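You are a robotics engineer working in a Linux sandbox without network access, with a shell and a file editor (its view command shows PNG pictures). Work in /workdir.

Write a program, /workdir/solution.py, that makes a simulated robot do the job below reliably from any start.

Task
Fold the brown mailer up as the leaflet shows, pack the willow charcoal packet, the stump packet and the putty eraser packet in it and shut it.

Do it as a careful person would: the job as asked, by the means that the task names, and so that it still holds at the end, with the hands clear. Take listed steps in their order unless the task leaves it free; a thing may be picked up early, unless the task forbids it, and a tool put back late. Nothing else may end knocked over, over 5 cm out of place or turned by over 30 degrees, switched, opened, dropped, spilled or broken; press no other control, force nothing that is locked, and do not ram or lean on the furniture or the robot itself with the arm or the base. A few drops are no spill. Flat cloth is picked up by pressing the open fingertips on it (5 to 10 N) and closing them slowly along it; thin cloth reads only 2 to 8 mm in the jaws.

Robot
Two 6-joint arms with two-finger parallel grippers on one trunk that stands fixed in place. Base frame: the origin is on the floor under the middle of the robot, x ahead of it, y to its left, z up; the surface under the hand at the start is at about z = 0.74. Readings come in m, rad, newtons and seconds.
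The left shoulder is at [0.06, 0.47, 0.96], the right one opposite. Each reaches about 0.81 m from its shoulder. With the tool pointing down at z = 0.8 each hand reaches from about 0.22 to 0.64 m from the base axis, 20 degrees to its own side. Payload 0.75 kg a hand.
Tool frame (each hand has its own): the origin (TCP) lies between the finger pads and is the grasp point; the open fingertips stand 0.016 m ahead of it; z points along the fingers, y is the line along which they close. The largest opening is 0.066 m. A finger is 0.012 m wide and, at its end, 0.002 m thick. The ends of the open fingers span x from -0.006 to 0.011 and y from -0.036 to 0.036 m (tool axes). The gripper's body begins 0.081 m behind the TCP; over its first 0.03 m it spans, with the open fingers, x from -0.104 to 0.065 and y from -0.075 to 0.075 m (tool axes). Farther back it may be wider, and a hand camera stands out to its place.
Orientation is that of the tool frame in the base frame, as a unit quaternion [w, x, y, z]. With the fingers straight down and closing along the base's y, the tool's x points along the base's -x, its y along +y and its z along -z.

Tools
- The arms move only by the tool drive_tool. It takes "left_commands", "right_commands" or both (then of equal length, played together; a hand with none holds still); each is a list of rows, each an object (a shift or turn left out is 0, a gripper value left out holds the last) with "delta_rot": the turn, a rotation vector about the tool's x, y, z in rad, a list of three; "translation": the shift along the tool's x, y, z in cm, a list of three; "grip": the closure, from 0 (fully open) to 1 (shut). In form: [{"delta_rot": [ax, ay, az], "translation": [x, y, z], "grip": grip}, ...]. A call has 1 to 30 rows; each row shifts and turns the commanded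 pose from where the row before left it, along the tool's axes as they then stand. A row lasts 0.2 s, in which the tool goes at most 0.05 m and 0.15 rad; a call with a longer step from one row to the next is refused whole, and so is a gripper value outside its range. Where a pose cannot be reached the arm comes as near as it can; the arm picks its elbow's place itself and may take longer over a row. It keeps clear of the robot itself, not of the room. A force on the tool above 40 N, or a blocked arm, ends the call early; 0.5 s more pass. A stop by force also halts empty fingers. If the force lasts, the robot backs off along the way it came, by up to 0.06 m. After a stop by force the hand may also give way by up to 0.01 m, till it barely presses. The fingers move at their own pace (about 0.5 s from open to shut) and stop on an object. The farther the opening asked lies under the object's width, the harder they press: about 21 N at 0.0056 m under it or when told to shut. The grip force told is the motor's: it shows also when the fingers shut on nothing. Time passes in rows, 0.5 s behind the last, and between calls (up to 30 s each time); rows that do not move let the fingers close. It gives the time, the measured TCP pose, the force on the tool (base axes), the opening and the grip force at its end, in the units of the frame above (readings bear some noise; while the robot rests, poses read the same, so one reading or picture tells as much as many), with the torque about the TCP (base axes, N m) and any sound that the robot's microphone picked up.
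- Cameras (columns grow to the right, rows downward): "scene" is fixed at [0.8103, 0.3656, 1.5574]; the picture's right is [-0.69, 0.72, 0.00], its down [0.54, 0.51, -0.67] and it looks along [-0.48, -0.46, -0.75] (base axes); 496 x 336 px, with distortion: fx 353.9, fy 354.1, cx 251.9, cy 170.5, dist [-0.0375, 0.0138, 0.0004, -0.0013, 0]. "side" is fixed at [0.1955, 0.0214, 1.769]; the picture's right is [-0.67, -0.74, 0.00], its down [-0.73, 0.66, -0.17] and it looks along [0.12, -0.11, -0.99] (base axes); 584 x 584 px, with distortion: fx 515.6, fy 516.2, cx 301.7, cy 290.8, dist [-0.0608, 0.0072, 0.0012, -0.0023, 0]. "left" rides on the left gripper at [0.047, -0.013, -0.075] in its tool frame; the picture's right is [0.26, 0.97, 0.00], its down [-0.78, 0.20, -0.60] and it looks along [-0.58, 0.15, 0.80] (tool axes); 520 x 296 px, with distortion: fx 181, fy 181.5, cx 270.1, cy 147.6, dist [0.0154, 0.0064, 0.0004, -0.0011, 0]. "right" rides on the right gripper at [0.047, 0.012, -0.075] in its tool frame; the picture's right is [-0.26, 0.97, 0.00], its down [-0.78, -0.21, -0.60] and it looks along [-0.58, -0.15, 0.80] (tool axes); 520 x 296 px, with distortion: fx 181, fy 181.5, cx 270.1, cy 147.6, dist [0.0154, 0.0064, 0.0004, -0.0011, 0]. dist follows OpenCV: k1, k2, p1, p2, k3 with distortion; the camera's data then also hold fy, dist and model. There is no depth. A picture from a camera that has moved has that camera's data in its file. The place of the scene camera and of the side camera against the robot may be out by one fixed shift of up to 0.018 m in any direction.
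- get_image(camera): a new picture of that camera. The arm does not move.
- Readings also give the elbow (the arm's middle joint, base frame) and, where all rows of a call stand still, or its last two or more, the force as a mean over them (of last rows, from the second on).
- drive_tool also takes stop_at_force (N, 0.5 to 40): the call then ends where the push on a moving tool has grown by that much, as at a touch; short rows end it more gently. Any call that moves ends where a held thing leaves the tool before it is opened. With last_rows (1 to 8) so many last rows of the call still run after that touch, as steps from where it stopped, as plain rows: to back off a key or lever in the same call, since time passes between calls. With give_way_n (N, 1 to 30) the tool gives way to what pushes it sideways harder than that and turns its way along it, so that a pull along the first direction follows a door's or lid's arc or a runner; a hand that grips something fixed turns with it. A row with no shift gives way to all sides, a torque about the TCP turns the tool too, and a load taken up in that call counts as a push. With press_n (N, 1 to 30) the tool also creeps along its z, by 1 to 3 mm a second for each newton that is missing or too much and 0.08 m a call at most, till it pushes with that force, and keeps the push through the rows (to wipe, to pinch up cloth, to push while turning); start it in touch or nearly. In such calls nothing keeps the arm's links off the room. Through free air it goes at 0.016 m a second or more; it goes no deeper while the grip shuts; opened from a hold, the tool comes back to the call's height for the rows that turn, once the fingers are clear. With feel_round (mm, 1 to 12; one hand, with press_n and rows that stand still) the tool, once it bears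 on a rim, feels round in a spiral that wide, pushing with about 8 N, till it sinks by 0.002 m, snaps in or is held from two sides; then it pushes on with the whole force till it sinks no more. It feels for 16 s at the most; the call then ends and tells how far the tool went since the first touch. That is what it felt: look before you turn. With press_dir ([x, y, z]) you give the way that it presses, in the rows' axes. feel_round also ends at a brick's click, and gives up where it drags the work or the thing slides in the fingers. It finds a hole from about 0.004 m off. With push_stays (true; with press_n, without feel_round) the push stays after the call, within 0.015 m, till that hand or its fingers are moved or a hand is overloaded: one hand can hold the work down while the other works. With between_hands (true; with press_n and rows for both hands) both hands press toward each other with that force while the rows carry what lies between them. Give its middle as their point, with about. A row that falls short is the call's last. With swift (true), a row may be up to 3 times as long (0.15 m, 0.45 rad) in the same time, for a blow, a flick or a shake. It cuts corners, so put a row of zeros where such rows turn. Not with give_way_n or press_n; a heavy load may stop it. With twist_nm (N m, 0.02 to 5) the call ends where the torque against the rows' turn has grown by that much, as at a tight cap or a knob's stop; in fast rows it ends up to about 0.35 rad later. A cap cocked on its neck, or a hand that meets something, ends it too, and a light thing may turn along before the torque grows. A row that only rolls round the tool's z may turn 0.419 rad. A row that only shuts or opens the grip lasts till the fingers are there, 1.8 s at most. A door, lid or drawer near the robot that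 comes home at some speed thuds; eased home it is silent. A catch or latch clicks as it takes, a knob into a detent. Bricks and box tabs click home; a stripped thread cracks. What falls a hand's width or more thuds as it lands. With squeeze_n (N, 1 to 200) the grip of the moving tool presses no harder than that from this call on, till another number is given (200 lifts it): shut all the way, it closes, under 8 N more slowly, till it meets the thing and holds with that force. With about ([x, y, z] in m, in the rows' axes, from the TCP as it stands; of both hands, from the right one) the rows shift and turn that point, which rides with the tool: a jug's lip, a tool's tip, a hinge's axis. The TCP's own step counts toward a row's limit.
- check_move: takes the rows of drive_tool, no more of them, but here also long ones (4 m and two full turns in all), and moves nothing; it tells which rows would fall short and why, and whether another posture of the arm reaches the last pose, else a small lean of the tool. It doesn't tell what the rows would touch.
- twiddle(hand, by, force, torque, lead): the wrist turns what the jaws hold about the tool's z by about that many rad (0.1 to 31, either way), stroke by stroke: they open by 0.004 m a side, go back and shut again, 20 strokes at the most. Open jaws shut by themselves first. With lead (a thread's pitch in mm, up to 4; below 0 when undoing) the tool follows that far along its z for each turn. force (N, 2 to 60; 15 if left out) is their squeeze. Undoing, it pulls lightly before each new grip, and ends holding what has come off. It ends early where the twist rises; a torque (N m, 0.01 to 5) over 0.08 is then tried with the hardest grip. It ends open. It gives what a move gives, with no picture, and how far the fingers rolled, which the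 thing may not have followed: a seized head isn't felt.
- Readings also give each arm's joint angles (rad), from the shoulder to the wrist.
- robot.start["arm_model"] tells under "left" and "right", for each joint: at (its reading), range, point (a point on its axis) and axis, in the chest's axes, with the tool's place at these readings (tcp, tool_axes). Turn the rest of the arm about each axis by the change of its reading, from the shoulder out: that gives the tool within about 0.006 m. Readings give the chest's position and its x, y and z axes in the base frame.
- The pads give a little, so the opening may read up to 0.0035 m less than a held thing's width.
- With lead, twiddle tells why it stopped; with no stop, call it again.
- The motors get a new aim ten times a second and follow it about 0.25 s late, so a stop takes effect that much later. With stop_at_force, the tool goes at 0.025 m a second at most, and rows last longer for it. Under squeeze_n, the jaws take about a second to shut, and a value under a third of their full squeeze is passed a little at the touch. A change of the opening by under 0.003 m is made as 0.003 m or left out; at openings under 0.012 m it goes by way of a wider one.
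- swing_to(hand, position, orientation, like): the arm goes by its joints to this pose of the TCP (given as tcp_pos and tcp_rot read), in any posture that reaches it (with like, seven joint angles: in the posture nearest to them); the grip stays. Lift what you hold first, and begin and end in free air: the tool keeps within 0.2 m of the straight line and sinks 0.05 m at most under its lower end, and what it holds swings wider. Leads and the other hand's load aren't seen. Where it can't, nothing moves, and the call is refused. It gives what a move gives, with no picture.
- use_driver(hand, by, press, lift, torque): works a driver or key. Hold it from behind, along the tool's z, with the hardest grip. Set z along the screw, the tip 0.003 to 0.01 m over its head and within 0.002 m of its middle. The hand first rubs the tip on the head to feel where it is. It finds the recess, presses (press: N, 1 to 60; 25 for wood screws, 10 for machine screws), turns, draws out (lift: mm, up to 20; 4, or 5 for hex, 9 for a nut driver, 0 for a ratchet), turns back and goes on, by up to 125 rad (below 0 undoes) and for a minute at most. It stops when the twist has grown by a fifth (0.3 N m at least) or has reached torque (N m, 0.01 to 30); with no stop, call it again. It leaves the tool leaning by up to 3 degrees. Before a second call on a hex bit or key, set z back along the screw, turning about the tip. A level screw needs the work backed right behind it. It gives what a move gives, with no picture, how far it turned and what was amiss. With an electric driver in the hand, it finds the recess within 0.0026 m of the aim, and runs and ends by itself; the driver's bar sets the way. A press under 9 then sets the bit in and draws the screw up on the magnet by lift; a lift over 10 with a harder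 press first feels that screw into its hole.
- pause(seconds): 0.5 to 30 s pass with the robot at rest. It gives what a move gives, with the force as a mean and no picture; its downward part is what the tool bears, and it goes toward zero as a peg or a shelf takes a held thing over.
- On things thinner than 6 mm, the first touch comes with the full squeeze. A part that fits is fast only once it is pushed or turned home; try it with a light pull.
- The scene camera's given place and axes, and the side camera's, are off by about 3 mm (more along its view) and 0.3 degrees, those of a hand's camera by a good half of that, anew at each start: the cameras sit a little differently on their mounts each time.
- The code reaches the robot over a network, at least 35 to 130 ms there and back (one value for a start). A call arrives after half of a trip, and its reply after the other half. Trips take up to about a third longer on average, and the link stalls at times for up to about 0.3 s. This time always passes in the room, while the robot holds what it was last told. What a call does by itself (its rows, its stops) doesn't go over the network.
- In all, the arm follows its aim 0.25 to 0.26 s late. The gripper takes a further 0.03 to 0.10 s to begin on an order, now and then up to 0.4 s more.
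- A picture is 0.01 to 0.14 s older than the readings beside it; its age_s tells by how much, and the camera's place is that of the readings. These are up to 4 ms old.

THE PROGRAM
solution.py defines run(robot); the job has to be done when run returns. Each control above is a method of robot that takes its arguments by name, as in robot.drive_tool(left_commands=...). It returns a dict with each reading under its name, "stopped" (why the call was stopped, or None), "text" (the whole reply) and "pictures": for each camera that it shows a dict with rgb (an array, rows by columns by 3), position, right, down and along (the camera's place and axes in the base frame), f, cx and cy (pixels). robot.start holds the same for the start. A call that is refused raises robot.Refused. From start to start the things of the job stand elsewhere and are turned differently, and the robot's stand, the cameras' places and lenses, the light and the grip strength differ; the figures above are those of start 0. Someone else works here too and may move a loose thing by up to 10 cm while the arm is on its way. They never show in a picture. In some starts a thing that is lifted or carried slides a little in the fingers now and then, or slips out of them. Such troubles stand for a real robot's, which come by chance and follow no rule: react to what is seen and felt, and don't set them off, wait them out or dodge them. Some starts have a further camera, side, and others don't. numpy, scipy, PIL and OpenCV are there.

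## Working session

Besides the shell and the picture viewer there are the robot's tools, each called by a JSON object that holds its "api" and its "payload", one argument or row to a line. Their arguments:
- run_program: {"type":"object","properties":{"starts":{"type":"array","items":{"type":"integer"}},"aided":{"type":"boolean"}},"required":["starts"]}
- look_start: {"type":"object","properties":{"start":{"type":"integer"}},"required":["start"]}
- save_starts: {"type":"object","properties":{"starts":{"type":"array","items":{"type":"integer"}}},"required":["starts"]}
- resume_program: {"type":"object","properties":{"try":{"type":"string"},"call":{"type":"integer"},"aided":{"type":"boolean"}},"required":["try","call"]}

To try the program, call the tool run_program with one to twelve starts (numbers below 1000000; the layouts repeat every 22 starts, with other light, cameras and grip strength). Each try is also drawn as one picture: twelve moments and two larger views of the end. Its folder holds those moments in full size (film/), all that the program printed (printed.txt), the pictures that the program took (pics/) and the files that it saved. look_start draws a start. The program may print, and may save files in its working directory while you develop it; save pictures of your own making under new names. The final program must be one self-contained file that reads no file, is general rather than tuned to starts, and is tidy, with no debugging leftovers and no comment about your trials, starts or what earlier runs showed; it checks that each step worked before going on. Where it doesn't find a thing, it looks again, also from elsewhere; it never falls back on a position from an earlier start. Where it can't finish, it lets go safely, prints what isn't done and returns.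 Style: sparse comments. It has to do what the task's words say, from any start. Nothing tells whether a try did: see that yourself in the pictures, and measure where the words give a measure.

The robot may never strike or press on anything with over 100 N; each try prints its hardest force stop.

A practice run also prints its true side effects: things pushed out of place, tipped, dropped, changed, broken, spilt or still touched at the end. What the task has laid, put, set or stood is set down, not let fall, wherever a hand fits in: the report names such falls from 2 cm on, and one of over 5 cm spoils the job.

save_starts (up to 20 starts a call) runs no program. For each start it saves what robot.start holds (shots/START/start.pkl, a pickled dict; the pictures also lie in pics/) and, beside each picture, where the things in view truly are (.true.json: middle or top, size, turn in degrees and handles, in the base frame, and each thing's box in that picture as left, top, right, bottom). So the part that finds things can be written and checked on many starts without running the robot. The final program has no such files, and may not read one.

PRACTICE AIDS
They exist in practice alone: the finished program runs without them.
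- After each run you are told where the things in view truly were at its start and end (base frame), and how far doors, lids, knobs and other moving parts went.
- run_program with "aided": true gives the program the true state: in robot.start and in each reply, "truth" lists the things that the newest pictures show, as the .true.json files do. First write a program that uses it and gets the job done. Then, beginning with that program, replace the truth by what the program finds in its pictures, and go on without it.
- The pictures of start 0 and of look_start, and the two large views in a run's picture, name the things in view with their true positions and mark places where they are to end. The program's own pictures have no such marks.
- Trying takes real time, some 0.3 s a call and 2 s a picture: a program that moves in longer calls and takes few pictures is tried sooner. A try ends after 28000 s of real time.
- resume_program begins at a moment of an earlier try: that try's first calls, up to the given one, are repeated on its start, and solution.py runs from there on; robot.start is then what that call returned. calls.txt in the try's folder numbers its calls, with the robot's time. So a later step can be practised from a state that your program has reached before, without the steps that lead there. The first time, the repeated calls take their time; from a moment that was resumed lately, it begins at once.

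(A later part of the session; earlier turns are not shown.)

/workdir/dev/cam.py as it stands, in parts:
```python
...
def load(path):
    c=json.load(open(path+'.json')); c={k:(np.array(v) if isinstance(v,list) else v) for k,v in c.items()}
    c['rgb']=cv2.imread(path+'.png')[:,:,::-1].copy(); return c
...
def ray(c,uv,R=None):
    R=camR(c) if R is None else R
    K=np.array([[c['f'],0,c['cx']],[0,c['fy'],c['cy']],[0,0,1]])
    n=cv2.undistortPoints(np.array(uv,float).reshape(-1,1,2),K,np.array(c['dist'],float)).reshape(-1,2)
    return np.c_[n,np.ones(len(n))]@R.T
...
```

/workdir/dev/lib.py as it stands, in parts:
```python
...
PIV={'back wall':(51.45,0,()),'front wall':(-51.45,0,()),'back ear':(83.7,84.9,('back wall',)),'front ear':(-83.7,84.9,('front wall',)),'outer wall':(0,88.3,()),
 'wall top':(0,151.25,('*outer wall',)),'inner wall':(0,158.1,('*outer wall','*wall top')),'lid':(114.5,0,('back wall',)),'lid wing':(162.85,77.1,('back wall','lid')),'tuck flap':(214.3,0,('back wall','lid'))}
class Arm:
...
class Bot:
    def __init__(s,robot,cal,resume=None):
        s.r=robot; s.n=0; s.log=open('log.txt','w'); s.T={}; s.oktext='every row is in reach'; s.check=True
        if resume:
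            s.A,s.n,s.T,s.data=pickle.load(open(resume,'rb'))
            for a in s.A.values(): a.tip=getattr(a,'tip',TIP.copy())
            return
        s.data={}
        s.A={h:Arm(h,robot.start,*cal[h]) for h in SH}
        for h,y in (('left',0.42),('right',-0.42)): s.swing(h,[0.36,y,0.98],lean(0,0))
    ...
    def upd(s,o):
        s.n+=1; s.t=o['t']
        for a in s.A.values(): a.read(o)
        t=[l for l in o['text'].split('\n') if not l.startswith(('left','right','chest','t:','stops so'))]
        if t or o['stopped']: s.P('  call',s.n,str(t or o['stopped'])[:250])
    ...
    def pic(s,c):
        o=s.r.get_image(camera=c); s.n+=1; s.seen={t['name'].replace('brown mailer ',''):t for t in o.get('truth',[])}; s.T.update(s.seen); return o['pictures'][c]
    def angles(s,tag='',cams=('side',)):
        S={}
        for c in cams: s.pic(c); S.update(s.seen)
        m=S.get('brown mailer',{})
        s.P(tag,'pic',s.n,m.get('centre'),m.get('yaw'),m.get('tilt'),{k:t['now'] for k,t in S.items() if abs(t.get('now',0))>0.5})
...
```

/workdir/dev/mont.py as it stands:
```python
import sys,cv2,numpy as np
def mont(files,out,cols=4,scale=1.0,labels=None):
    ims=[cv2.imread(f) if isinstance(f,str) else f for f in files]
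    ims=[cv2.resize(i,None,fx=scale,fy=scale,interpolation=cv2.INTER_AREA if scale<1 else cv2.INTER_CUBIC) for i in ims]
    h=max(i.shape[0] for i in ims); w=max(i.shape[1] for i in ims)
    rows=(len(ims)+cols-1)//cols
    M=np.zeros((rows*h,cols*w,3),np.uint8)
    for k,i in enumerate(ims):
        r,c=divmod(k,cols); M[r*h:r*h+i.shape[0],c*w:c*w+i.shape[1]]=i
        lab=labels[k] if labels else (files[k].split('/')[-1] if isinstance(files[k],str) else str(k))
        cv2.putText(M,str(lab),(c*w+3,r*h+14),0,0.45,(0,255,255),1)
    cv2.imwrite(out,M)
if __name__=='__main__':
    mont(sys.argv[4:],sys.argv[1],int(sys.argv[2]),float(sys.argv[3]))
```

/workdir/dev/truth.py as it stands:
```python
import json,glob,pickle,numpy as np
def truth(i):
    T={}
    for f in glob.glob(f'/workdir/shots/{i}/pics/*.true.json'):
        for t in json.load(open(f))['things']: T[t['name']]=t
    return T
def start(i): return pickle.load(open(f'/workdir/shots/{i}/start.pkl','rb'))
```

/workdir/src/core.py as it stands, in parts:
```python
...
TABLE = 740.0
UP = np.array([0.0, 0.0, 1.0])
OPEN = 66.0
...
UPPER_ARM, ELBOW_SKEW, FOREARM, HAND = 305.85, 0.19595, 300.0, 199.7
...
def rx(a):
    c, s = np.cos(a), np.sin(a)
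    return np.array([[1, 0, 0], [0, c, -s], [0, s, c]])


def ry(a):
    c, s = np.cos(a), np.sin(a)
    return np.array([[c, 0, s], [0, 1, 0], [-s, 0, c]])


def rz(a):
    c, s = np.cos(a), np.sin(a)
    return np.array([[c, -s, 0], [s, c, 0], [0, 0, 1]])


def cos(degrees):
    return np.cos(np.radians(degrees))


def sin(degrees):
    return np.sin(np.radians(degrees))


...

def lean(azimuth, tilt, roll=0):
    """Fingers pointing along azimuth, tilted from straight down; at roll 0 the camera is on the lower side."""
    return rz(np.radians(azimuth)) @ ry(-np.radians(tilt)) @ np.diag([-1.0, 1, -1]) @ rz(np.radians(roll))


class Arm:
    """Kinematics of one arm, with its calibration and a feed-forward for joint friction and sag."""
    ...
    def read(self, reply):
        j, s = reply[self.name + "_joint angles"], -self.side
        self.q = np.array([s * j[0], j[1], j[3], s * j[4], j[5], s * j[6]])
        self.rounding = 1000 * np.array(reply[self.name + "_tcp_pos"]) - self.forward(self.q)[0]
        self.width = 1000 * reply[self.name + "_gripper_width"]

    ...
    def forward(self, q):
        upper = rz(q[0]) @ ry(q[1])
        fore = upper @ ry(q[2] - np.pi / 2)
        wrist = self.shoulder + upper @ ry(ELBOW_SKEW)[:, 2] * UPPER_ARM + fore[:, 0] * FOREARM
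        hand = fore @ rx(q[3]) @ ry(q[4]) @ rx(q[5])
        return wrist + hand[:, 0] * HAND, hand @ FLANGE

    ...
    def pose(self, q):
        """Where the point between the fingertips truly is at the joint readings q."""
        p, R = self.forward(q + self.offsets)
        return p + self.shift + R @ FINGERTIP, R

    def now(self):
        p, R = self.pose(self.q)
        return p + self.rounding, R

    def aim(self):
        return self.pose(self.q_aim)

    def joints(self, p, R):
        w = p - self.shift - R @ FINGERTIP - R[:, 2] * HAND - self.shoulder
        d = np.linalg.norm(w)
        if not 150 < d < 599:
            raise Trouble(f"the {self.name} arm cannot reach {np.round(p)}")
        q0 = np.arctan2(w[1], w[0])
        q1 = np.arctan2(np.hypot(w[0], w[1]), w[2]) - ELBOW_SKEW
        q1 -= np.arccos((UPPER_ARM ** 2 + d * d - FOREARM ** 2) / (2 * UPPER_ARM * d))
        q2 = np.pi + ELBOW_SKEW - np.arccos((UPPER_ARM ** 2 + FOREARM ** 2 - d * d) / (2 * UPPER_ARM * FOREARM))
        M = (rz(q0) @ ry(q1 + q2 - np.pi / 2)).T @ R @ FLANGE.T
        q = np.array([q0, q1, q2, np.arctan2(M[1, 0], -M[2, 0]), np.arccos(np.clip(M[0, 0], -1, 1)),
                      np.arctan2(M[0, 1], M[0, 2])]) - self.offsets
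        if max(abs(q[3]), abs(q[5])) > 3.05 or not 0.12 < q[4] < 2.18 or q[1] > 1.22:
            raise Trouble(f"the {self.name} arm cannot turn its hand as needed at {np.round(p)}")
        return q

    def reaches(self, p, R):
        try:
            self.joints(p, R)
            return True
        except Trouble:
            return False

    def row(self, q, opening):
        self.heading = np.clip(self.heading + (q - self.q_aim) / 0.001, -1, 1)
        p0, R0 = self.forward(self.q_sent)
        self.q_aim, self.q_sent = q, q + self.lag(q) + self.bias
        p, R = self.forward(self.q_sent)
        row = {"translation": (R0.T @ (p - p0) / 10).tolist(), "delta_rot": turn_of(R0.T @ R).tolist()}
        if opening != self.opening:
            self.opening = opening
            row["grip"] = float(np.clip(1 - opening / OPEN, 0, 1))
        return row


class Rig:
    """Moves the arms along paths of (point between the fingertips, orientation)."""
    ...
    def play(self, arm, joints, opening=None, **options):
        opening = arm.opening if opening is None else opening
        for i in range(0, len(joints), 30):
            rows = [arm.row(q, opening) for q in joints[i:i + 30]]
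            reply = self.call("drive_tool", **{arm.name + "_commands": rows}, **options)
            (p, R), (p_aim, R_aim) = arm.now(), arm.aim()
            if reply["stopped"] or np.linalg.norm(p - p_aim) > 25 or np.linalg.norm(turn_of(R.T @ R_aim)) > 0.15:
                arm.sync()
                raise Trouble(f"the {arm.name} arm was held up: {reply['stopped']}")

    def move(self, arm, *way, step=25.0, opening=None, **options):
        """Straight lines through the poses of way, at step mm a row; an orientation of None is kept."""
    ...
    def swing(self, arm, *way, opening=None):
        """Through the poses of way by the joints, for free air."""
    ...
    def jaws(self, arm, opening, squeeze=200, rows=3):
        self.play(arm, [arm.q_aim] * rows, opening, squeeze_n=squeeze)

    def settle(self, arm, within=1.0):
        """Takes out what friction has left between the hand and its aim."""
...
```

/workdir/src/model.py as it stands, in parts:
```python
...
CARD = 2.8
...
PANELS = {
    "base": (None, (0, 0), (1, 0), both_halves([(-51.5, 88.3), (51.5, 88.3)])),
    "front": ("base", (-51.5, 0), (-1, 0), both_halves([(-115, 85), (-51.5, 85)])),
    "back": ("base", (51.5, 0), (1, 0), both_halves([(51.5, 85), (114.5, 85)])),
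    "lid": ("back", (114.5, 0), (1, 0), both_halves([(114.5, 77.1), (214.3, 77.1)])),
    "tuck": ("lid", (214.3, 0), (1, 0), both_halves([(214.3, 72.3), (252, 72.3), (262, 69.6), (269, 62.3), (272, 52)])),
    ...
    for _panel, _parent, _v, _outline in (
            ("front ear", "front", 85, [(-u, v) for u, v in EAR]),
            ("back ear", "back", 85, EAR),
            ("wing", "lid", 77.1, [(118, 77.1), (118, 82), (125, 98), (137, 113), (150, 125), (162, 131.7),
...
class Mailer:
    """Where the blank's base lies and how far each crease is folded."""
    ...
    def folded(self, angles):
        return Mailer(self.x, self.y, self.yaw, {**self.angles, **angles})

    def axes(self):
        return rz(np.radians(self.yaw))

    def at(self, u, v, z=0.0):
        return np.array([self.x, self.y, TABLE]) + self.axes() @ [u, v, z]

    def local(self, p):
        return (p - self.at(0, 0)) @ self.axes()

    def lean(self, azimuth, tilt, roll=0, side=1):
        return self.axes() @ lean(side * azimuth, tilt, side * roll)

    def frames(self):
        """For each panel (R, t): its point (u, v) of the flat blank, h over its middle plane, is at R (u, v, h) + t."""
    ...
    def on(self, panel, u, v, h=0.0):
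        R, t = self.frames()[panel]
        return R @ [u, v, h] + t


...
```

```bash
cd /workdir && cat > src/steps.py <<'E'
from core import *
from model import *


def toward(R, way):
    """The unit vector along the jaws' line that points most nearly along way."""
    return R[:, 1] * np.sign(R[:, 1] @ way)


class Job:
    def __init__(self, rig):
        self.rig, self.left, self.right = rig, rig.left, rig.right
        self.box = None

    def expect(self, angles):
        self.box = self.box.folded(angles)

    def park(self, arm):
        self.rig.swing(arm, (np.array([330.0, 440.0 * arm.side, 950.0]), lean(0, 10)))

    def rise(self, arm, height=120, back=0, opening=None):
        p, R = arm.aim()
        p = p - R[:, 2] * back
        self.rig.move(arm, (p, R), (np.r_[p[:2], max(p[2], TABLE + height)], R), opening=opening)

    def drag(self, goal, depth=5):
        arm, box = self.left, self.box
        R = box.lean(0, 0)
        self.rig.swing(arm, (box.at(0, 0, 90), R), opening=OPEN)
        self.rig.move(arm, (box.at(0, 0, 12), R))
        self.rig.settle(arm)
        self.rig.move(arm, (box.at(0, 0, CARD - depth), R), step=3)
        way = []
        for t in np.linspace(0, 1, 9)[1:]:
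            shift = min(1, 1.4 * t)
            m = Mailer(box.x + shift * (goal.x - box.x), box.y + shift * (goal.y - box.y), box.yaw + t * (goal.yaw - box.yaw))
            way.append((m.at(0, 0, CARD - depth), m.lean(0, 0)))
        self.rig.move(arm, *way, step=8)
        self.box = Mailer(goal.x, goal.y, goal.yaw, box.angles)
        self.rig.move(arm, (self.box.at(0, 0, 12), None), step=5)
        self.rise(arm)

    def pinch_up(self, panel, u, v, roll):
        """Starts the fold of a flap that lies flat: one fingertip on its crease, the other at its edge."""
        arm, rig, box = self.left, self.rig, self.box
        _, pivot, out, _ = PANELS[panel]
        span = min(OPEN, (np.array([u, v]) - pivot) @ out + 4.5)
        inward, azimuth = -box.axes() @ [*out, 0], np.degrees(np.arctan2(-out[1], -out[0]))

        def outer(along, z, tilt):
            R = box.lean(azimuth, tilt, roll)
            return box.at(u, v, z) + inward * along + toward(R, inward) * span / 2, R

        def inner(z, tilt):
            R = box.lean(azimuth, tilt, roll)
            return box.at(u, v, z) + inward * (span + 3) - toward(R, inward) * span / 2, R

        rig.swing(arm, outer(-6, 100, 7), opening=span)
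        rig.move(arm, outer(-6, 6, 7))
        rig.settle(arm)
        rig.move(arm, outer(-5, -0.5, 7), outer(3, -0.5, 7), outer(3, -2, 1.5), inner(-4, 1.5), step=2)
        rig.jaws(arm, 0, squeeze=7, rows=6)
        rig.move(arm, *[inner(-4, -tilt) for tilt in range(5, 51, 5)])
        rig.jaws(arm, span)
        rig.move(arm, inner(6, -35), inner(40, -10), inner(100, 0), step=15)
        self.expect({panel: 19})

    def pin(self, u, v):
        """The right fingertips hold the base down."""
        arm, box = self.right, self.box
        for tilt in (42, 46, 50):
            R = box.lean(78, tilt)
            if arm.reaches(box.at(u, v, -8), R):
                break
        self.rig.swing(arm, (box.at(u, v, 70) - R[:, 2] * 110, R), opening=0)
        self.rig.move(arm, (box.at(u, v, 14) - R[:, 2] * 50, R), (box.at(u, v, 10), R))
        self.rig.settle(arm)
        self.rig.move(arm, (box.at(u, v, -4), R), step=3)

    def unpin(self):
        p, R = self.right.aim()
        self.rig.move(self.right, (p + UP * 14, R), step=5)
        self.rig.move(self.right, (p + UP * 14 - R[:, 2] * 50, R), (p + UP * 70 - R[:, 2] * 110, R))

    def raise_back(self):
        """Takes the left wing by its faces and lifts the back wall with the lid."""
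        arm, rig, box = self.left, self.rig, self.box

        def grasp(back, wing):
            R, t = box.folded({"back": back, "lid": 0, "left wing": wing}).frames()["left wing"]
            return R @ [172, 77.1 + 22, 0] + t, R @ lean(-90, 90, -90)

        p, R = grasp(0, 45)
        aside = box.axes() @ [0, 35, 0]
        rig.swing(arm, (p + aside + UP * 90, R), opening=40)
        rig.move(arm, (p + aside + UP * 2, R))
        rig.settle(arm)
        rig.move(arm, (p + UP, R), step=8)
        rig.jaws(arm, 0, squeeze=15, rows=6)
        rig.move(arm, *[grasp(a, np.interp(a, [10, 50], [45, 25])) for a in [*range(5, 101, 5), *range(95, 54, -5)]], step=15)
        rig.jaws(arm, 40)
        self.rise(arm, back=70)
        self.expect({"back": 48})

    def flatten_back(self):
        """Lays the back wall right over, so that it springs back to upright."""
        arm, rig, box = self.left, self.rig, self.box

        def push(a, v=55):
            return box.folded({"back": a, "lid": 0}).on("lid", 169, v, -4), box.lean(-100, np.interp(a, [50, 130], [75, 45]))

        start = box.angles["back"] - 18
        rig.swing(arm, push(start + 25, 190), opening=0)
        rig.move(arm, push(start, 170), push(start), *[push(a) for a in np.linspace(start, 120, 16)], step=15)
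        self.unpin()
        rig.move(arm, *[push(a) for a in range(125, 176, 5)], step=12)
        self.note("flat")
        rig.move(arm, *[push(a) for a in range(170, 69, -5)], push(70, 200), step=15)
        self.expect({"back": 85})

    def flatten_front(self):
        arm, rig, box = self.left, self.rig, self.box

        def push(a, ahead=0.0):
            tilt = np.interp(a, [100, 170], [13, 22])
            R, m = box.lean(0, tilt, 90), box.folded({"front": a})
            depth = np.interp(a, [19, 70], [19, 17])
            tip = m.on("front", -115, 30, -1.4) + R[:, 2] * depth if a < 90 - tilt else m.on("front", -115 + depth, 30, -1.4)
            inward = box.axes()[:, 0]
            return tip + inward * ahead + toward(R, inward) * 16, R

        start = box.angles["front"]
        p, R = push(start, -14)
        p[2] = max(p[2], TABLE + 1.5)
        rig.swing(arm, (p + UP * 130 + box.axes() @ [0, 150, 0], R), (p + UP * 90, R), opening=32)
        rig.move(arm, (p, R))
        rig.settle(arm)
        rig.move(arm, *[push(a, 3) for a in np.linspace(start, 120, 18)], step=6)
        self.unpin()
        rig.move(arm, *[push(a, np.interp(a, [120, 150], [3, 0])) for a in range(125, 181, 5)], step=6)
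        self.note("flat")
        rig.move(arm, *[push(a) for a in range(170, 89, -8)], push(85, -10), step=8)
        self.rise(arm)
        self.expect({"front": 85})

    def sweep_ear(self, arm, wall):
        rig, box, s = self.rig, self.box, arm.side
        panel, u = f"{arm.name} {wall} ear", 83 if wall == "back" else -83
        R = box.lean(-75 if wall == "back" else -95, 52, side=s)

        def push(a, radius=34):
            return box.folded({panel: a}).on(panel, u, s * (85 + radius), -4), R

        p = push(-25)[0]
        away = box.axes() @ [0, s * 70, 45]
        rig.swing(arm, (p + away + box.axes() @ [0, s * 30, 40], R), opening=0)
        rig.move(arm, (p + away, R), (p, R))
        rig.move(arm, *[push(a) for a in range(-15, 151, 11)], step=8)
        self.note("ear")
        rig.move(arm, *[push(a) for a in range(140, 49, -15)], step=10)
        p = push(50)[0]
        rig.move(arm, (p + away, R), (p + away + box.axes() @ [0, s * 30, 40], R))
        self.expect({panel: 73})

    def raise_side(self, arm):
        rig, box, s = self.rig, self.box, arm.side
        inward, R = box.axes() @ [0, -s, 0], box.lean(-90, 42, 90, side=s)

        def hook(a, ahead=2.0):
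            m = box.folded({arm.name + " outer": a})
            slope = a + box.angles[arm.name + " top"] + box.angles[arm.name + " inner"]
            tip = m.on(arm.name + " inner", 0, s * 220, -1.4) + R[:, 2] * 22
            if slope > 48:
                tip = m.on(arm.name + " inner", 0, s * 198, -1.4)
            p = tip + inward * ahead + toward(R, inward) * 22
            return p + UP * max(0, TABLE + 1.5 - tip[2]), R

        p = hook(0, -24)[0]
        rig.swing(arm, (p + UP * 110, R), opening=44)
        rig.move(arm, (p, R))
        rig.settle(arm)
        rig.move(arm, *[hook(a) for a in np.linspace(0, 96, 25)], step=10)
        self.note("side up")
        rig.move(arm, *[hook(a) for a in range(88, 39, -8)], step=15)
        self.rise(arm, back=50)
        self.expect({arm.name + " outer": 42})

    def roll_side(self, arm):
        """One finger pushes the inner wall over and down, the other comes down outside, and the jaws close."""
        rig, box, s = self.rig, self.box, arm.side
        inward = box.axes() @ [0, -s, 0]

        def inner(p, tilt):
            R = box.axes() @ ry(np.radians(-10)) @ lean(-90 * s, tilt, 90 * s)
            return p - toward(R, inward) * 20, R

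        def behind(a):
            return box.folded({arm.name + " outer": a}).on(arm.name + " inner", -10, s * 190, -4)

        start = box.angles[arm.name + " outer"] - 14
        p, R = inner(behind(start), 38)
        rig.swing(arm, (p - R[:, 2] * 70 + UP * 20, R), opening=40)
        rig.move(arm, (p - R[:, 2] * 40, R), (p, R), *[inner(behind(a), 38) for a in np.linspace(start, 84, 8)], step=12)
        over = [inner(box.at(-10, s * (85 + 31 * cos(a)), 65 + 33 * sin(a)), np.interp(a, [100, 180], [35, 20])) for a in range(100, 181, 10)]
        rig.move(arm, *over, step=6)
        self.note("over")
        rig.move(arm, inner(box.at(-10, s * 54, 45), 12), inner(box.at(-10, s * 54, 17), 0), step=6)
        self.note("down")
        p, R = arm.aim()
        rig.move(arm, (p - inward * 11, R), step=3, opening=0, squeeze_n=20)
        rig.jaws(arm, 0, squeeze=20, rows=4)
        self.expect({arm.name + " outer": 90, arm.name + " top": 90, arm.name + " inner": 90,
                     arm.name + " front ear": 90, arm.name + " back ear": 90, "front": 88, "back": 88})
E
cat > dev/harness.py <<'E'
"dev rig: logging, checkpoints, truth-based look, offline dry run with clearances"
import sys,os,pickle,inspect; sys.path[:0]=['/workdir/src','/workdir/dev']
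from core import *
from model import *
import steps
np.set_printoptions(precision=1,suppress=True,linewidth=220)
CAL={6:{'left':([0.04,0.42,-0.7,0.18,-3.28,-2.7],[-15.09,1.08,-0.98]),'right':([1.44,0.3,-0.1,-4.99,1.08,-0.71],[2.44,4.93,0.41])},
 3:{'left':([0.05,-0.01,0.19,1.28,3.12,0.12],[9.11,-3.2,-0.99]),'right':([0.42,0.11,0.13,-0.85,1.24,3.24],[6.71,-0.31,1.72])}}
_log=[None]
def P(*a):
    if _log[0] is None: _log[0]=open('log.txt','w')
    print(*a,file=_log[0],flush=True)
def short(n):
    n=n.replace('brown mailer ','').replace('lid wing','wing').replace('tuck flap','tuck').replace('wall top','top').replace(' wall','')
    return n
PIVOT={'front':(-51.5,0),'back':(51.5,0),'lid':(114.5,0),'tuck':(214.3,0)}
for n,s in (('left',1),('right',-1)):
    PIVOT.update({n+' front ear':(-83.7,s*85),n+' back ear':(83.7,s*85),n+' wing':(162.85,s*77.1),n+' outer':(0,s*88.3),n+' top':(0,s*151.25),n+' inner':(0,s*158.1)})
class Spy:
    "counts and logs the calls"
    def __init__(s,robot,n=0,check=True): s.r=robot; s.n=n; s.start=robot.start; s.Refused=robot.Refused; s.check=check; s.t=0; s.truth={}; s.last=None
    def __getattr__(s,name):
        if name.startswith('__'): raise AttributeError(name)
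        def f(**k):
            if name=='drive_tool' and s.check:
                c=s.r.check_move(**{a:b for a,b in k.items() if a.endswith('commands')}); s.n+=1
                if c['text']!='every row is in reach': P('  CHECK',s.n,c['text'][:300])
            o=getattr(s.r,name)(**k); s.n+=1
            if name!='get_image':
                s.t=o.get('t',s.t); s.last=o
                t=[l for l in o['text'].split('\n') if l and not l.startswith(('left','right','chest','t:','stops so'))]
                if t or o['stopped']: P('  call',s.n,str(t or o['stopped'])[:250])
            else: s.truth={short(t['name']):t for t in o.get('truth',[])}
            return o
        return f
def truth_box(S,old):
    m=S.get('brown mailer'); ang={k:t['now'] for k,t in S.items() if k in PANELS and 'now' in t}
    A=dict(old.angles) if old else dict.fromkeys(PANELS,0.0); A.update(ang); M=Mailer(0,0,0,A); F=M.frames()
    a=[];x=[]
    if m: a.append([0,0]); x.append(m['centre'][:2])
    for k in ang:
        p=PANELS[k][0]; ok=True
        while p!='base': ok&=p in ang; p=PANELS[p][0]
        if ok: a.append((F[k][0]@[*PIVOT[k],0]+F[k][1])[:2]); x.append(S[k]['pivot'][:2])
    if len(a)<3: return Mailer(old.x,old.y,old.yaw,A)
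    a=np.array(a)@[1,1j]; x=1000*np.array(x)@[1,1j]; yaw=np.angle(((x-x.mean())*(a-a.mean()).conj()).sum()); c=x.mean()-np.exp(1j*yaw)*a.mean()
    return Mailer(c.real,c.imag,np.degrees(yaw),A)
def show(b): return '(%.1f %.1f %.1f) '%(b.x,b.y,b.yaw)+' '.join('%s=%.0f'%(k.replace('left ','L').replace('right ','R').replace(' ',''),a) for k,a in b.angles.items() if abs(a)>0.7)
class Dev(steps.Job):
    notes=True
    def true(s,cams):
        S={}
        for c in cams: s.rig.robot.get_image(camera=c); S.update(s.rig.robot.truth)
        return S
    def tell(s,tag,S,b):
        m=S.get('brown mailer',{}); o=s.rig.robot.last or {}
        P(tag,'#%d t%.0f'%(s.rig.robot.n,s.rig.robot.t),show(b),'z',m.get('centre',[0,0,0])[2],'tilt',m.get('tilt'))
    def look(s,tag='look',cams=('side','left')):
        if DRY: return
        S=s.true(cams); s.box=truth_box(S,s.box); s.tell(tag,S,s.box); s.S=S
    def note(s,tag,cams=('side','left')):
        if DRY or not s.notes: return
        S=s.true(cams); b=truth_box(S,s.box); s.tell('  '+tag,S,b)
        P('     ',*[f'{a.name} at {b.local(a.now()[0])} err {(a.now()[0]-a.aim()[0])@b.axes()} w {a.width:.1f};' for a in (s.left,s.right)])
    def save(s,name):
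        if DRY: return
        r=s.rig.robot; s.rig.robot=None; pickle.dump((s.__dict__,r.n),open(name+'.pkl','wb')); s.rig.robot=r; P('SAVED',name,'call',r.n)
DRY=False
def begin(robot,start=None,resume=None,cls=Dev,check=True):
    if resume:
        d,n=pickle.load(open('/workdir/runs/'+resume+'.pkl','rb')); J=cls.__new__(cls); J.__dict__.update(d); J.rig.robot=Spy(robot,n,check)
        if DRY: robot.adopt(J)
        return J
    J=cls(Rig(Spy(robot,0,check)))
    if start in CAL:
        for a in (J.left,J.right): a.offsets=np.radians(CAL[start][a.name][0]); a.shift=np.array(CAL[start][a.name][1])
    if DRY: robot.adopt(J); J.box=truth_box({short(t['name']):t for t in robot.start['truth']},None)
    return J
E
cat > dev/dry.py <<'E'
"kinematic dry run with clearances: python3 dev/dry.py START [script] [-v]"
import sys,os,pickle,runpy,inspect; sys.path[:0]=['/workdir/src','/workdir/dev']
import harness; harness.DRY=True
from harness import *
from truth import truth
from scipy.spatial import cKDTree as KD
def boxpts(x,y,z,st=7):
    g=[np.linspace(a,b,max(2,int(abs(b-a)/st)+1)) for a,b in (x,y,z)]; G=np.stack(np.meshgrid(*g,indexing='ij'),-1)
    m=np.zeros(G.shape[:3],bool); m[[0,-1]]=m[:,[0,-1]]=m[:,:,[0,-1]]=True; return G[m]
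def body(side):
    B={'rail':boxpts((-35,25),(-75,75),(-97,-130)),'motor':boxpts((-32,32),(-36,36),(-130,-230),10),'lump':boxpts((-110,-55),(-25,25),(-100,-165)),'cam':boxpts((30,65),(-13*side-18,-13*side+18),(-88,-118))}
    return np.vstack(list(B.values()))-[4,0,0],sum([[k]*len(v) for k,v in B.items()],[])
BODY={'left':body(1),'right':body(-1)}
def fingers(w):
    o=[]
    for b in np.r_[0:97:4]:
        x0,x1=-3-0.275*b,11+0.26*b; y0,y1=w/2+0.07*b,w/2+np.interp(b,[0,50,75,97],[2,22,26,30])
        o+=[(x-4,s*y,-b) for x in np.linspace(x0,x1,5) for y in (y0,y1) for s in (1,-1)]
    return np.array(o)
def panel_pts(name):
    import cv2
    O=np.array(PANELS[name][3],np.float32); lo,hi=O.min(0),O.max(0)
    G=[(u,v) for u in np.arange(lo[0],hi[0],4) for v in np.arange(lo[1],hi[1],4) if cv2.pointPolygonTest(O,(float(u),float(v)),False)>=0]
    for a,b in zip(O,np.roll(O,-1,0)): G+=list(np.linspace(a,b,int(np.linalg.norm(b-a)/3)+2))
    return np.c_[np.array(G),np.zeros(len(G))]
PP={n:panel_pts(n) for n in PANELS}
def links(a,q):
    up=rz(q[0])@ry(q[1]); e=a.shoulder+up@ry(ELBOW_SKEW)[:,2]*UPPER_ARM; w=e+(up@ry(q[2]-np.pi/2))[:,0]*FOREARM
    return np.vstack([np.linspace(a.shoulder,e,15),np.linspace(e,w,20)])
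class Fake:
    class Refused(Exception): pass
    def __init__(s,i):
        s.start=pickle.load(open(f'/workdir/shots/{i}/start.pkl','rb')); T=truth(i); s.start['truth']=list(T.values()); s.t=0; s.rep={}; s.key=None; s.order=[]; s.fast=False
        K=[T[k] for k in T if 'packet' in k]; c=1000*np.mean([p['centre'] for p in K],0); s.board=(c,rz(np.radians(K[0]['yaw'])))
    def adopt(s,J): s.J=J; s.A={a.name:a for a in (J.left,J.right)}; s.q={h:a.q.copy() for h,a in s.A.items()}; s.w={h:a.opening for h,a in s.A.items()}; s.queue={h:[] for h in s.A}; s.spy()
    def spy(s):
        row=Arm.row
        if hasattr(row,'orig'): row=row.orig
        def f(a,q,opening): s.queue[a.name].append((q,opening)); return row(a,q,opening)
        f.orig=row; Arm.row=f
    def out(s):
        o={'text':'','stopped':None,'t':s.t,'truth':s.start['truth'],'pictures':s.start['pictures']}
        for h,a in s.A.items():
            q=s.q[h]; g=-a.side; o[h+'_joint angles']=[g*q[0],q[1],0,q[2],g*q[3],q[4],g*q[5]]; o[h+'_tcp_pos']=a.forward(q)[0]/1000; o[h+'_gripper_width']=max(s.w[h],3)/1000
        return o
    def check_move(s,**k): return {'text':'every row is in reach'}
    def pause(s,seconds): return s.out()
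    def get_image(s,camera): return s.out()
    def cloud(s,h):
        p,R=s.A[h].pose(s.q[h]); return BODY[h][0]@R.T+p,fingers(s.w[h])@R.T+p,links(s.A[h],s.q[h])
    def put(s,k,v,info=''):
        r=s.rep.setdefault(s.key,{})
        if k not in r or v<r[k][0]: r[k]=(v,info)
    def drive_tool(s,**k):
        st=[(f.function,f.lineno) for f in inspect.stack(0) if f.filename.endswith('steps.py')]
        top=[f.lineno for f in inspect.stack(0) if f.function=='run'][:1]
        s.key=(top[0] if top else 0,'/'.join(f for f,_ in st[::-1]),st[-1][1] if '-v' in sys.argv and st else 0)
        F=s.J.box.frames() if s.J.box else {}; names=[n for n in F for _ in PP[n]]; tree=KD(np.vstack([PP[n]@F[n][0].T+F[n][1] for n in F])) if F else None
        for h in s.A:
            for r in k.get(h+'_commands',[]):
                assert np.linalg.norm(r['translation'])<=5 and np.linalg.norm(r['delta_rot'])<=0.15,('long row',s.key,r)
            o='left' if h=='right' else 'right'; ob,of,ol=s.cloud(o); t1,t2=KD(np.vstack([ob,of])),KD(ol)
            for q,w in s.queue[h]:
                s.q[h]=q.copy(); s.w[h]=w; s.t+=0.2; b,f,l=s.cloud(h); bf=np.vstack([b,f]); N=BODY[h][1]; at=s.J.box.local(s.A[h].pose(q)[0]).round() if F else ''
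                s.put('hand',min(t1.query(bf[::2])[0].min(),t2.query(bf[::3])[0].min()-40,t1.query(l)[0].min()-40,t2.query(l)[0].min()-80),at)
                s.put('table',b[:,2].min()-TABLE,N[b[:,2].argmin()])
                d=lambda X:np.hypot(np.maximum(X[:,0]-177,0),np.maximum(X[:,2]-833,0)).min()
                s.put('platform',min(d(bf),d(l[15:])-35),at)
                c,M=s.board; X=(bf-c)@M; s.put('board',np.linalg.norm(np.maximum(abs(X)-[70,130,8],0)*[1,1,1],axis=1).min(),at)
                s.put('leaflet',(650+0.3*(bf[:,2]-TABLE)-bf[:,0]).min(),at)
                s.put('q4',np.degrees(q[4])); s.put('-q4',125-np.degrees(q[4])); s.put('roll',175-np.degrees(max(abs(q[3]),abs(q[5]))))
                s.put('near',np.linalg.norm(l[-1]-s.A[h].shoulder)-180); s.put('far',(599-np.linalg.norm(l[-1]-s.A[h].shoulder))*2)
                if tree:
                    dd,ii=tree.query(b,distance_upper_bound=15)
                    for j in np.argsort(dd)[:40]:
                        if dd[j]<15: s.put(f'{N[j]}>{names[ii[j]]}',dd[j]*1.6,at)
                    dd,ii=tree.query(f,distance_upper_bound=3)
                    for j in np.nonzero(dd<3)[0]: s.put('f>'+names[ii[j]],0)
            s.queue[h]=[]
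        s.t+=0.7
        return s.out()
    def report(s,lim=20):
        for k,r in s.rep.items():
            t=[f'{n} {v:.0f} {i}' for n,(v,i) in r.items() if v<lim and not n.startswith('f>')]; f=[n[2:] for n in r if n.startswith('f>')]
            if t or f: print(k[0],k[1],k[2] or '','|','; '.join(t),'| touches',','.join(f))
        print('time %.0f'%s.t)
if __name__=='__main__':
    os.makedirs('/tmp/dry',exist_ok=True); os.chdir('/tmp/dry'); F=Fake(int(sys.argv[1])); a=[x for x in sys.argv[2:] if x[0]!='-']
    try: runpy.run_path(a[0] if a else '/workdir/solution.py')['run'](F)
    finally: F.report()
E
cat > solution.py <<'E'
import sys; sys.path.insert(0,'/workdir/dev')
from harness import *
def run(robot):
    J=begin(robot,6); L,R=J.left,J.right
    J.park(R); J.look()
    J.drag(Mailer(375,225,-8)); J.look('dragged'); J.save('a')
    J.pinch_up('left inner',25,220,-90); J.look()
    J.pinch_up('right inner',25,-220,90); J.look()
    J.pinch_up('front',-115,25,90); J.look()
    J.pinch_up('left wing',175,131.7,-90); J.look(); J.save('b')
    J.pin(0,-62); J.look()
    J.raise_back(); J.look(); J.save('c')
    J.flatten_back(); J.look(); J.save('d')
    J.pin(-5,-72); J.look()
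    J.flatten_front(); J.look(); J.save('e')
    J.pin(-5,-72); J.look()
    J.sweep_ear(L,'front'); J.look()
    J.sweep_ear(L,'back'); J.look(); J.save('f')
    J.raise_side(L); J.look(); J.save('g')
    J.roll_side(L); J.look(); J.save('h')
E
time python3 dev/dry.py 6
```

```text
6 drag  |  | touches base,left outer,left top,left inner,left back ear
7 pinch_up  |  | touches left inner,left outer,left top
8 pinch_up  |  | touches right inner,right outer,right top
9 pinch_up  |  | touches front,base
10 pinch_up  | leaflet -1 [175. 107.   3.] | touches left wing,lid
time 76Traceback (most recent call last):
  File "/workdir/dev/dry.py", line 89, in <module>
    try: runpy.run_path(a[0] if a else '/workdir/solution.py')['run'](F)
         ~~~~~~~~~~~~~~~~~~~~~~~~~~~~~~~~~~~~~~~~~~~~~~~~~~~~~~~~~~~~^^^
  File "/workdir/solution.py", line 10, in run
    J.pinch_up('left wing',175,131.7,-90); J.look(); J.save('b')
    ~~~~~~~~~~^^^^^^^^^^^^^^^^^^^^^^^^^^^
  File "/workdir/src/steps.py", line 63, in pinch_up
    rig.move(arm, *[inner(-4, -tilt) for tilt in range(5, 51, 5)])
    ~~~~~~~~^^^^^^^^^^^^^^^^^^^^^^^^^^^^^^^^^^^^^^^^^^^^^^^^^^^^^^
  File "/workdir/src/core.py", line 170, in move
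    joints += [arm.joints(p0 + (p - p0) * k / n, R0 @ turn(spin * k / n)) for k in range(1, n + 1)]
               ~~~~~~~~~~^^^^^^^^^^^^^^^^^^^^^^^^^^^^^^^^^^^^^^^^^^^^^^^^
  File "/workdir/src/core.py", line 118, in joints
    raise Trouble(f"the {self.name} arm cannot turn its hand as needed at {np.round(p)}")
core.Trouble: the left arm cannot turn its hand as needed at [561. 292. 755.]

real	0m1.248s
user	0m1.313s
sys	0m0.052s
```

```bash
cd /workdir && python3 - <<'E'
import pickle
s=pickle.load(open('shots/6/start.pkl','rb'))
m=s['arm_model']['left']; print(m.keys() if isinstance(m,dict) else type(m))
for j in (m['joints'] if 'joints' in m else m): print(j)
E
python3 - <<'E'
import re
p='/workdir/src/core.py'; s=open(p).read()
s=s.replace('''def lean(azimuth, tilt, roll=0):
    """Fingers pointing along azimuth, tilted from straight down; at roll 0 the camera is on the lower side."""
    return rz(np.radians(azimuth)) @ ry(-np.radians(tilt)) @ np.diag([-1.0, 1, -1]) @ rz(np.radians(roll))''','''def lean(azimuth, tilt, roll=0, skew=0):
    """Fingers tilted from straight down toward azimuth, and by skew to its left; roll 0 has the camera below."""
    azimuth, tilt, roll, skew = np.radians([azimuth, tilt, roll, skew])
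    return rz(azimuth) @ ry(-tilt) @ rx(skew) @ np.diag([-1.0, 1, -1]) @ rz(roll)''')
open(p,'w').write(s)
p='/workdir/src/model.py'; s=open(p).read()
s=s.replace('''    def lean(self, azimuth, tilt, roll=0, side=1):
        return self.axes() @ lean(side * azimuth, tilt, side * roll)''','''    def lean(self, azimuth, tilt, roll=0, skew=0, side=1):
        return self.axes() @ lean(side * azimuth, tilt, side * roll, side * skew)''')
open(p,'w').write(s)
p='/workdir/src/steps.py'; s=open(p).read()
s=s.replace('def pinch_up(self, panel, u, v, roll):','def pinch_up(self, panel, u, v, roll, skew=0):')
s=s.replace('''            R = box.lean(azimuth, tilt, roll)
            return box.at(u, v, z) +''','''            R = box.lean(azimuth, tilt, roll, skew)
            return box.at(u, v, z + 7 * abs(sin(skew))) +''')
open(p,'w').write(s)
E
sed -i "s/175,131.7,-90)/177,131.7,-90,14)/" solution.py; python3 dev/dry.py 6 2>&1 | cut -c1-400
```

```text
dict_keys(['at', 'range', 'point', 'axis', 'slides', 'tcp', 'tool_axes'])
at
range
point
axis
slides
tcp
tool_axes
6 drag  |  | touches base,left outer,left top,left inner,left back ear
7 pinch_up  |  | touches left inner,left outer,left top
8 pinch_up  |  | touches right inner,right outer,right top
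9 pinch_up  |  | touches front,base
10 pinch_up  |  | touches left wing,lid
11 pin  | q4 17  | touches base
12 raise_back  | leaflet -17 [172. 128.  19.] | touches left wing
time 99
Traceback (most recent call last):
  File "/workdir/dev/dry.py", line 89, in <module>
    try: runpy.run_path(a[0] if a else '/workdir/solution.py')['run'](F)
         ~~~~~~~~~~~~~~~~~~~~~~~~~~~~~~~~~~~~~~~~~~~~~~~~~~~~~~~~~~~~^^^
  File "/workdir/solution.py", line 12, in run
    J.raise_back(); J.look(); J.save('c')
    ~~~~~~~~~~~~^^
  File "/workdir/src/steps.py", line 100, in raise_back
    rig.move(arm, *[grasp(a, np.interp(a, [10, 50], [45, 25])) for a in [*range(5, 101, 5), *range(95, 54, -5)]], step=15)
    ~~~~~~~~^^^^^^^^^^^^^^^^^^^^^^^^^^^^^^^^^^^^^^^^^^^^^^^^^^^^^^^^^^^^^^^^^^^^^^^^^^^^^^^^^^^^^^^^^^^^^^^^^^^^^^^^^^^^^^
  File "/workdir/src/core.py", line 171, in move
    joints += [arm.joints(p0 + (p - p0) * k / n, R0 @ turn(spin * k / n)) for k in range(1, n + 1)]
               ~~~~~~~~~~^^^^^^^^^^^^^^^^^^^^^^^^^^^^^^^^^^^^^^^^^^^^^^^^
  File "/workdir/src/core.py", line 119, in joints
    raise Trouble(f"the {self.name} arm cannot turn its hand as needed at {np.round(p)}")
core.Trouble: the left arm cannot turn its hand as needed at [410. 318. 858.]
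```

```bash
cd /workdir && python3 - <<'E'
import pickle,sys
sys.path[:0]=['src','dev']
s=pickle.load(open('shots/6/start.pkl','rb'))
print(s['arm_model']['left']['range'])
from harness import *
a=Arm('left',s)
import core
src=open('src/core.py').read().replace('if max(abs(q[3]), abs(q[5])) > 3.05 or','if False and (').replace('or q[1] > 1.22:','or q[1] > 1.22):')
ns={}; exec(src,ns); a=ns['Arm']('left',s)
box=Mailer(375,225,-8)
for roll in (-90,90):
  for b,w in ((0,45),(20,40),(40,30),(60,25),(80,25),(100,25),(100,10)):
    R,t=box.folded({'back':b,'left wing':w}).frames()['left wing']; p=R@[172,99,0]+t
    print(roll,b,w,p,np.degrees(a.joints(p,R@lean(-90,90,roll))))
E
```

```text
[[-3.05433, 3.05433], [-1.81514, 1.22173], [0.0, 0.0], [0.03491, 3.10669], [-3.05433, 3.05433], [-1.8326, 2.19911], [-3.05433, 3.05433]]Traceback (most recent call last):
  File "<stdin>", line 6, in <module>
  File "/workdir/src/core.py", line 66, in __init__
    self.read(reply)
    ~~~~~~~~~^^^^^^^
  File "/workdir/src/core.py", line 72, in read
    j, s = reply[self.name + "_joint angles"], -self.side
           ~~~~~^^^^^^^^^^^^^^^^^^^^^^^^^^^^^
TypeError: 'int' object is not subscriptable
```

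```bash
cd /workdir && python3 - <<'E'
import pickle,sys
sys.path[:0]=['src','dev']
st=pickle.load(open('shots/6/start.pkl','rb'))
from harness import *
src=open('src/core.py').read().replace('if max(abs(q[3]), abs(q[5])) > 3.05 or','if False and (').replace('or q[1] > 1.22:','or q[1] > 1.22):')
ns={}; exec(src,ns); a=ns['Arm']('left',st)
box=Mailer(375,225,-8)
for roll in (-90,90):
  for b,w in ((0,45),(20,40),(40,30),(60,25),(80,25),(100,25),(100,10)):
    R,t=box.folded({'back':b,'left wing':w}).frames()['left wing']; p=R@[172,99,0]+t
    print(roll,b,w,p,np.degrees(a.joints(p,R@lean(-90,90,roll))))
E
```

```text
-90 0 45 [558.2 292.7 756.9] [ -2.9  54.9  70.5 -49.   68.9  29.6]
-90 20 40 [546.4 295.7 795.8] [ -0.6  43.7  90.3 -65.9  59.7  59.9]
-90 40 30 [523.8 301.1 827.2] [  3.4  40.6 101.4 -82.4  67.   92.8]
-90 60 25 [491.2 306.6 850.4] [  6.1  38.3 111.3 -90.5  75.5 121.3]
-90 80 25 [451.2 312.2 861.7] [  8.3  37.3 122.3 -96.4  83.1 150.6]
-90 100 25 [409.7 318.  858.5] [  10.7   42.1  128.9  -96.6   93.2 -179.9]
-90 100 10 [415.3 319.  859.4] [ 10.5  43.2 116.3 -82.5  94.6 169.6]
90 0 45 [558.2 292.7 756.9] [  -2.8   53.6   73.5  -49.5   67.9 -149. ]
90 20 40 [546.4 295.7 795.8] [  -0.4   43.1   92.4  -66.7   59.2 -118.5]
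90 40 30 [523.8 301.1 827.2] [  3.6  40.7 102.9 -82.9  66.9 -85.6]
90 60 25 [491.2 306.6 850.4] [  6.2  39.1 112.  -90.8  75.6 -57.3]
90 80 25 [451.2 312.2 861.7] [  8.4  38.7 122.2 -96.5  83.3 -28.1]
90 100 25 [409.7 318.  858.5] [ 10.6  43.7 128.  -96.6  93.3   0.8]
90 100 10 [415.3 319.  859.4] [ 10.4  44.7 115.5 -82.5  94.5  -9.8]
```

```bash
cd /workdir && python3 dev/mont.py v/a.png 2 1.6 shots/10/pics/*scene.png shots/10/pics/*side.png; ls shots/10/pics
```

```text
000_left.json
000_left.png
000_left.true.json
000_right.json
000_right.png
000_right.true.json
000_scene.json
000_scene.png
000_scene.true.json
000_side.json
000_side.png
000_side.true.json
```

View /workdir/v/a.png

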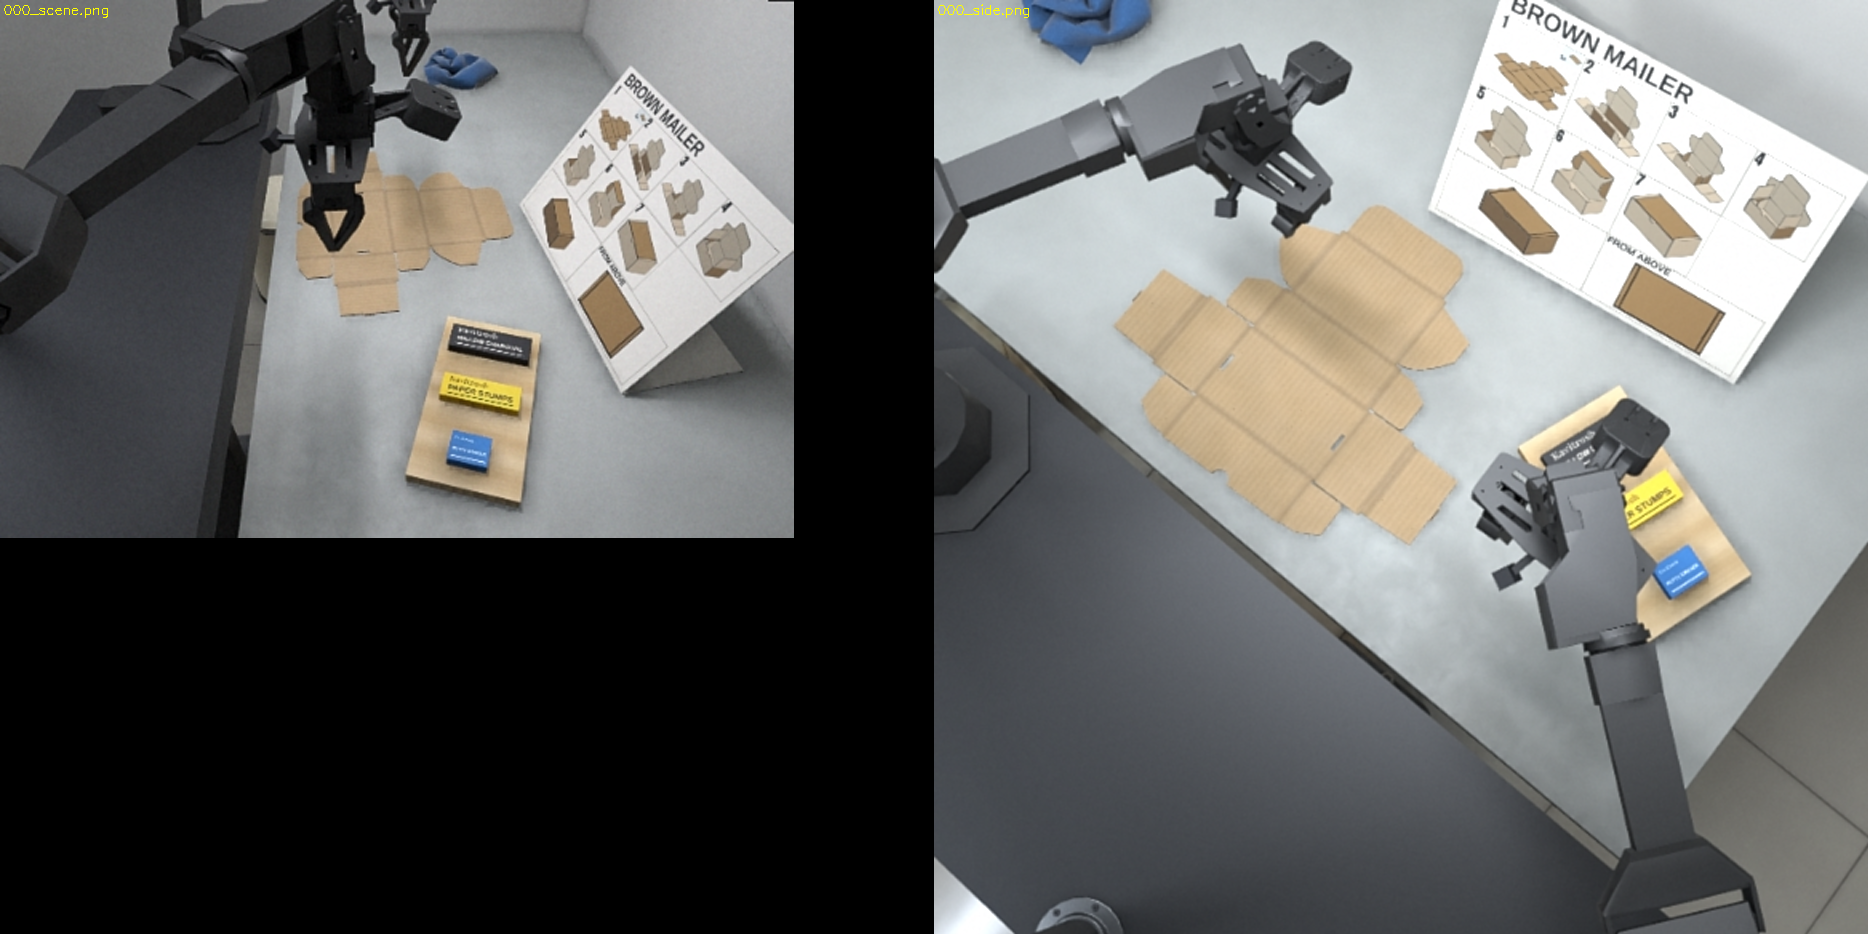

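```bash
cd /workdir && python3 - <<'E'
import sys; sys.path[:0]=['dev']
from cam import *
a=load('shots/10/pics/000_scene'); b=load('shots/10/pics/000_side')
def tri(p,q):
    A=np.zeros((3,3));y=np.zeros(3)
    for c,uv in ((a,p),(b,q)):
        d=ray(c,np.array([uv])/1.6)[0]; d/=np.linalg.norm(d); M=np.eye(3)-np.outer(d,d); A+=M;y+=M@c['position']
    return np.linalg.solve(A,y).round(3)
print(tri((520,203),(495,211)),tri((622,393),(801,384)),tri((796,256),(936,175)),tri((630,67),(575,-25)))
E
```

```text
[0.648 0.262 0.77 ] [ 0.703 -0.149  0.767] [ 0.866 -0.124  0.992] [0.804 0.291 1.018]
```

```bash
cd /workdir && sed -i 's/(650+0.3\*(bf\[:,2\]-TABLE)-bf\[:,0\])/(648+0.68*np.maximum(0,bf[:,2]-TABLE-28)-bf[:,0])/' dev/dry.py && sed -i 's/np.interp(a, \[10, 50\], \[45, 25\])) for a in \[\*range(5, 101, 5), \*range(95, 54, -5)\]/np.interp(a, [10, 50], [45, 18])) for a in [*range(5, 91, 5), *range(85, 49, -5)]/; s/self.expect({"back": 48})/self.expect({"back": 42})/' src/steps.py && sed -i 's/0.12 < q\[4\] < 2.18 or q\[1\] > 1.22/0.12 < q[4] < 2.18 or q[1] > 1.21/; s/abs(q\[5\])) > 3.05/abs(q[5])) > 3.04/' src/core.py && python3 dev/dry.py 6 2>&1 | cut -c1-600
```

```text
6 drag  |  | touches base,left outer,left top,left inner,left back ear
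7 pinch_up  |  | touches left inner,left outer,left top
8 pinch_up  |  | touches right inner,right outer,right top
9 pinch_up  |  | touches front,base
10 pinch_up  |  | touches left wing,lid
11 pin  | q4 17  | touches base
12 raise_back  | leaflet -10 [172. 128.  19.]; roll 14  | touches left wing
13 flatten_back  | -q4 14  | touches 
time 110
Traceback (most recent call last):
  File "/workdir/dev/dry.py", line 89, in <module>
    try: runpy.run_path(a[0] if a else '/workdir/solution.py')['run'](F)
         ~~~~~~~~~~~~~~~~~~~~~~~~~~~~~~~~~~~~~~~~~~~~~~~~~~~~~~~~~~~~^^^
  File "/workdir/solution.py", line 13, in run
    J.flatten_back(); J.look(); J.save('d')
    ~~~~~~~~~~~~~~^^
  File "/workdir/src/steps.py", line 114, in flatten_back
    rig.move(arm, push(start, 170), push(start), *[push(a) for a in np.linspace(start, 120, 16)], step=15)
    ~~~~~~~~^^^^^^^^^^^^^^^^^^^^^^^^^^^^^^^^^^^^^^^^^^^^^^^^^^^^^^^^^^^^^^^^^^^^^^^^^^^^^^^^^^^^^^^^^^^^^^
  File "/workdir/src/core.py", line 171, in move
    joints += [arm.joints(p0 + (p - p0) * k / n, R0 @ turn(spin * k / n)) for k in range(1, n + 1)]
               ~~~~~~~~~~^^^^^^^^^^^^^^^^^^^^^^^^^^^^^^^^^^^^^^^^^^^^^^^^
  File "/workdir/src/core.py", line 119, in joints
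    raise Trouble(f"the {self.name} arm cannot turn its hand as needed at {np.round(p)}")
core.Trouble: the left arm cannot turn its hand as needed at [545. 383. 806.]
```

```bash
cd /workdir && sed -i 's/cannot turn its hand as needed at {np.round(p)}")/cannot reach {np.round(p)} with its joints at {np.round(q, 2)}")/' src/core.py && python3 dev/dry.py 6 2>&1 | tail -1 | cut -c1-600
```

```text
core.Trouble: the left arm cannot reach [545. 383. 806.] with its joints at [ 0.2  1.2  0.8 -1.1  1.9  2.2]
```

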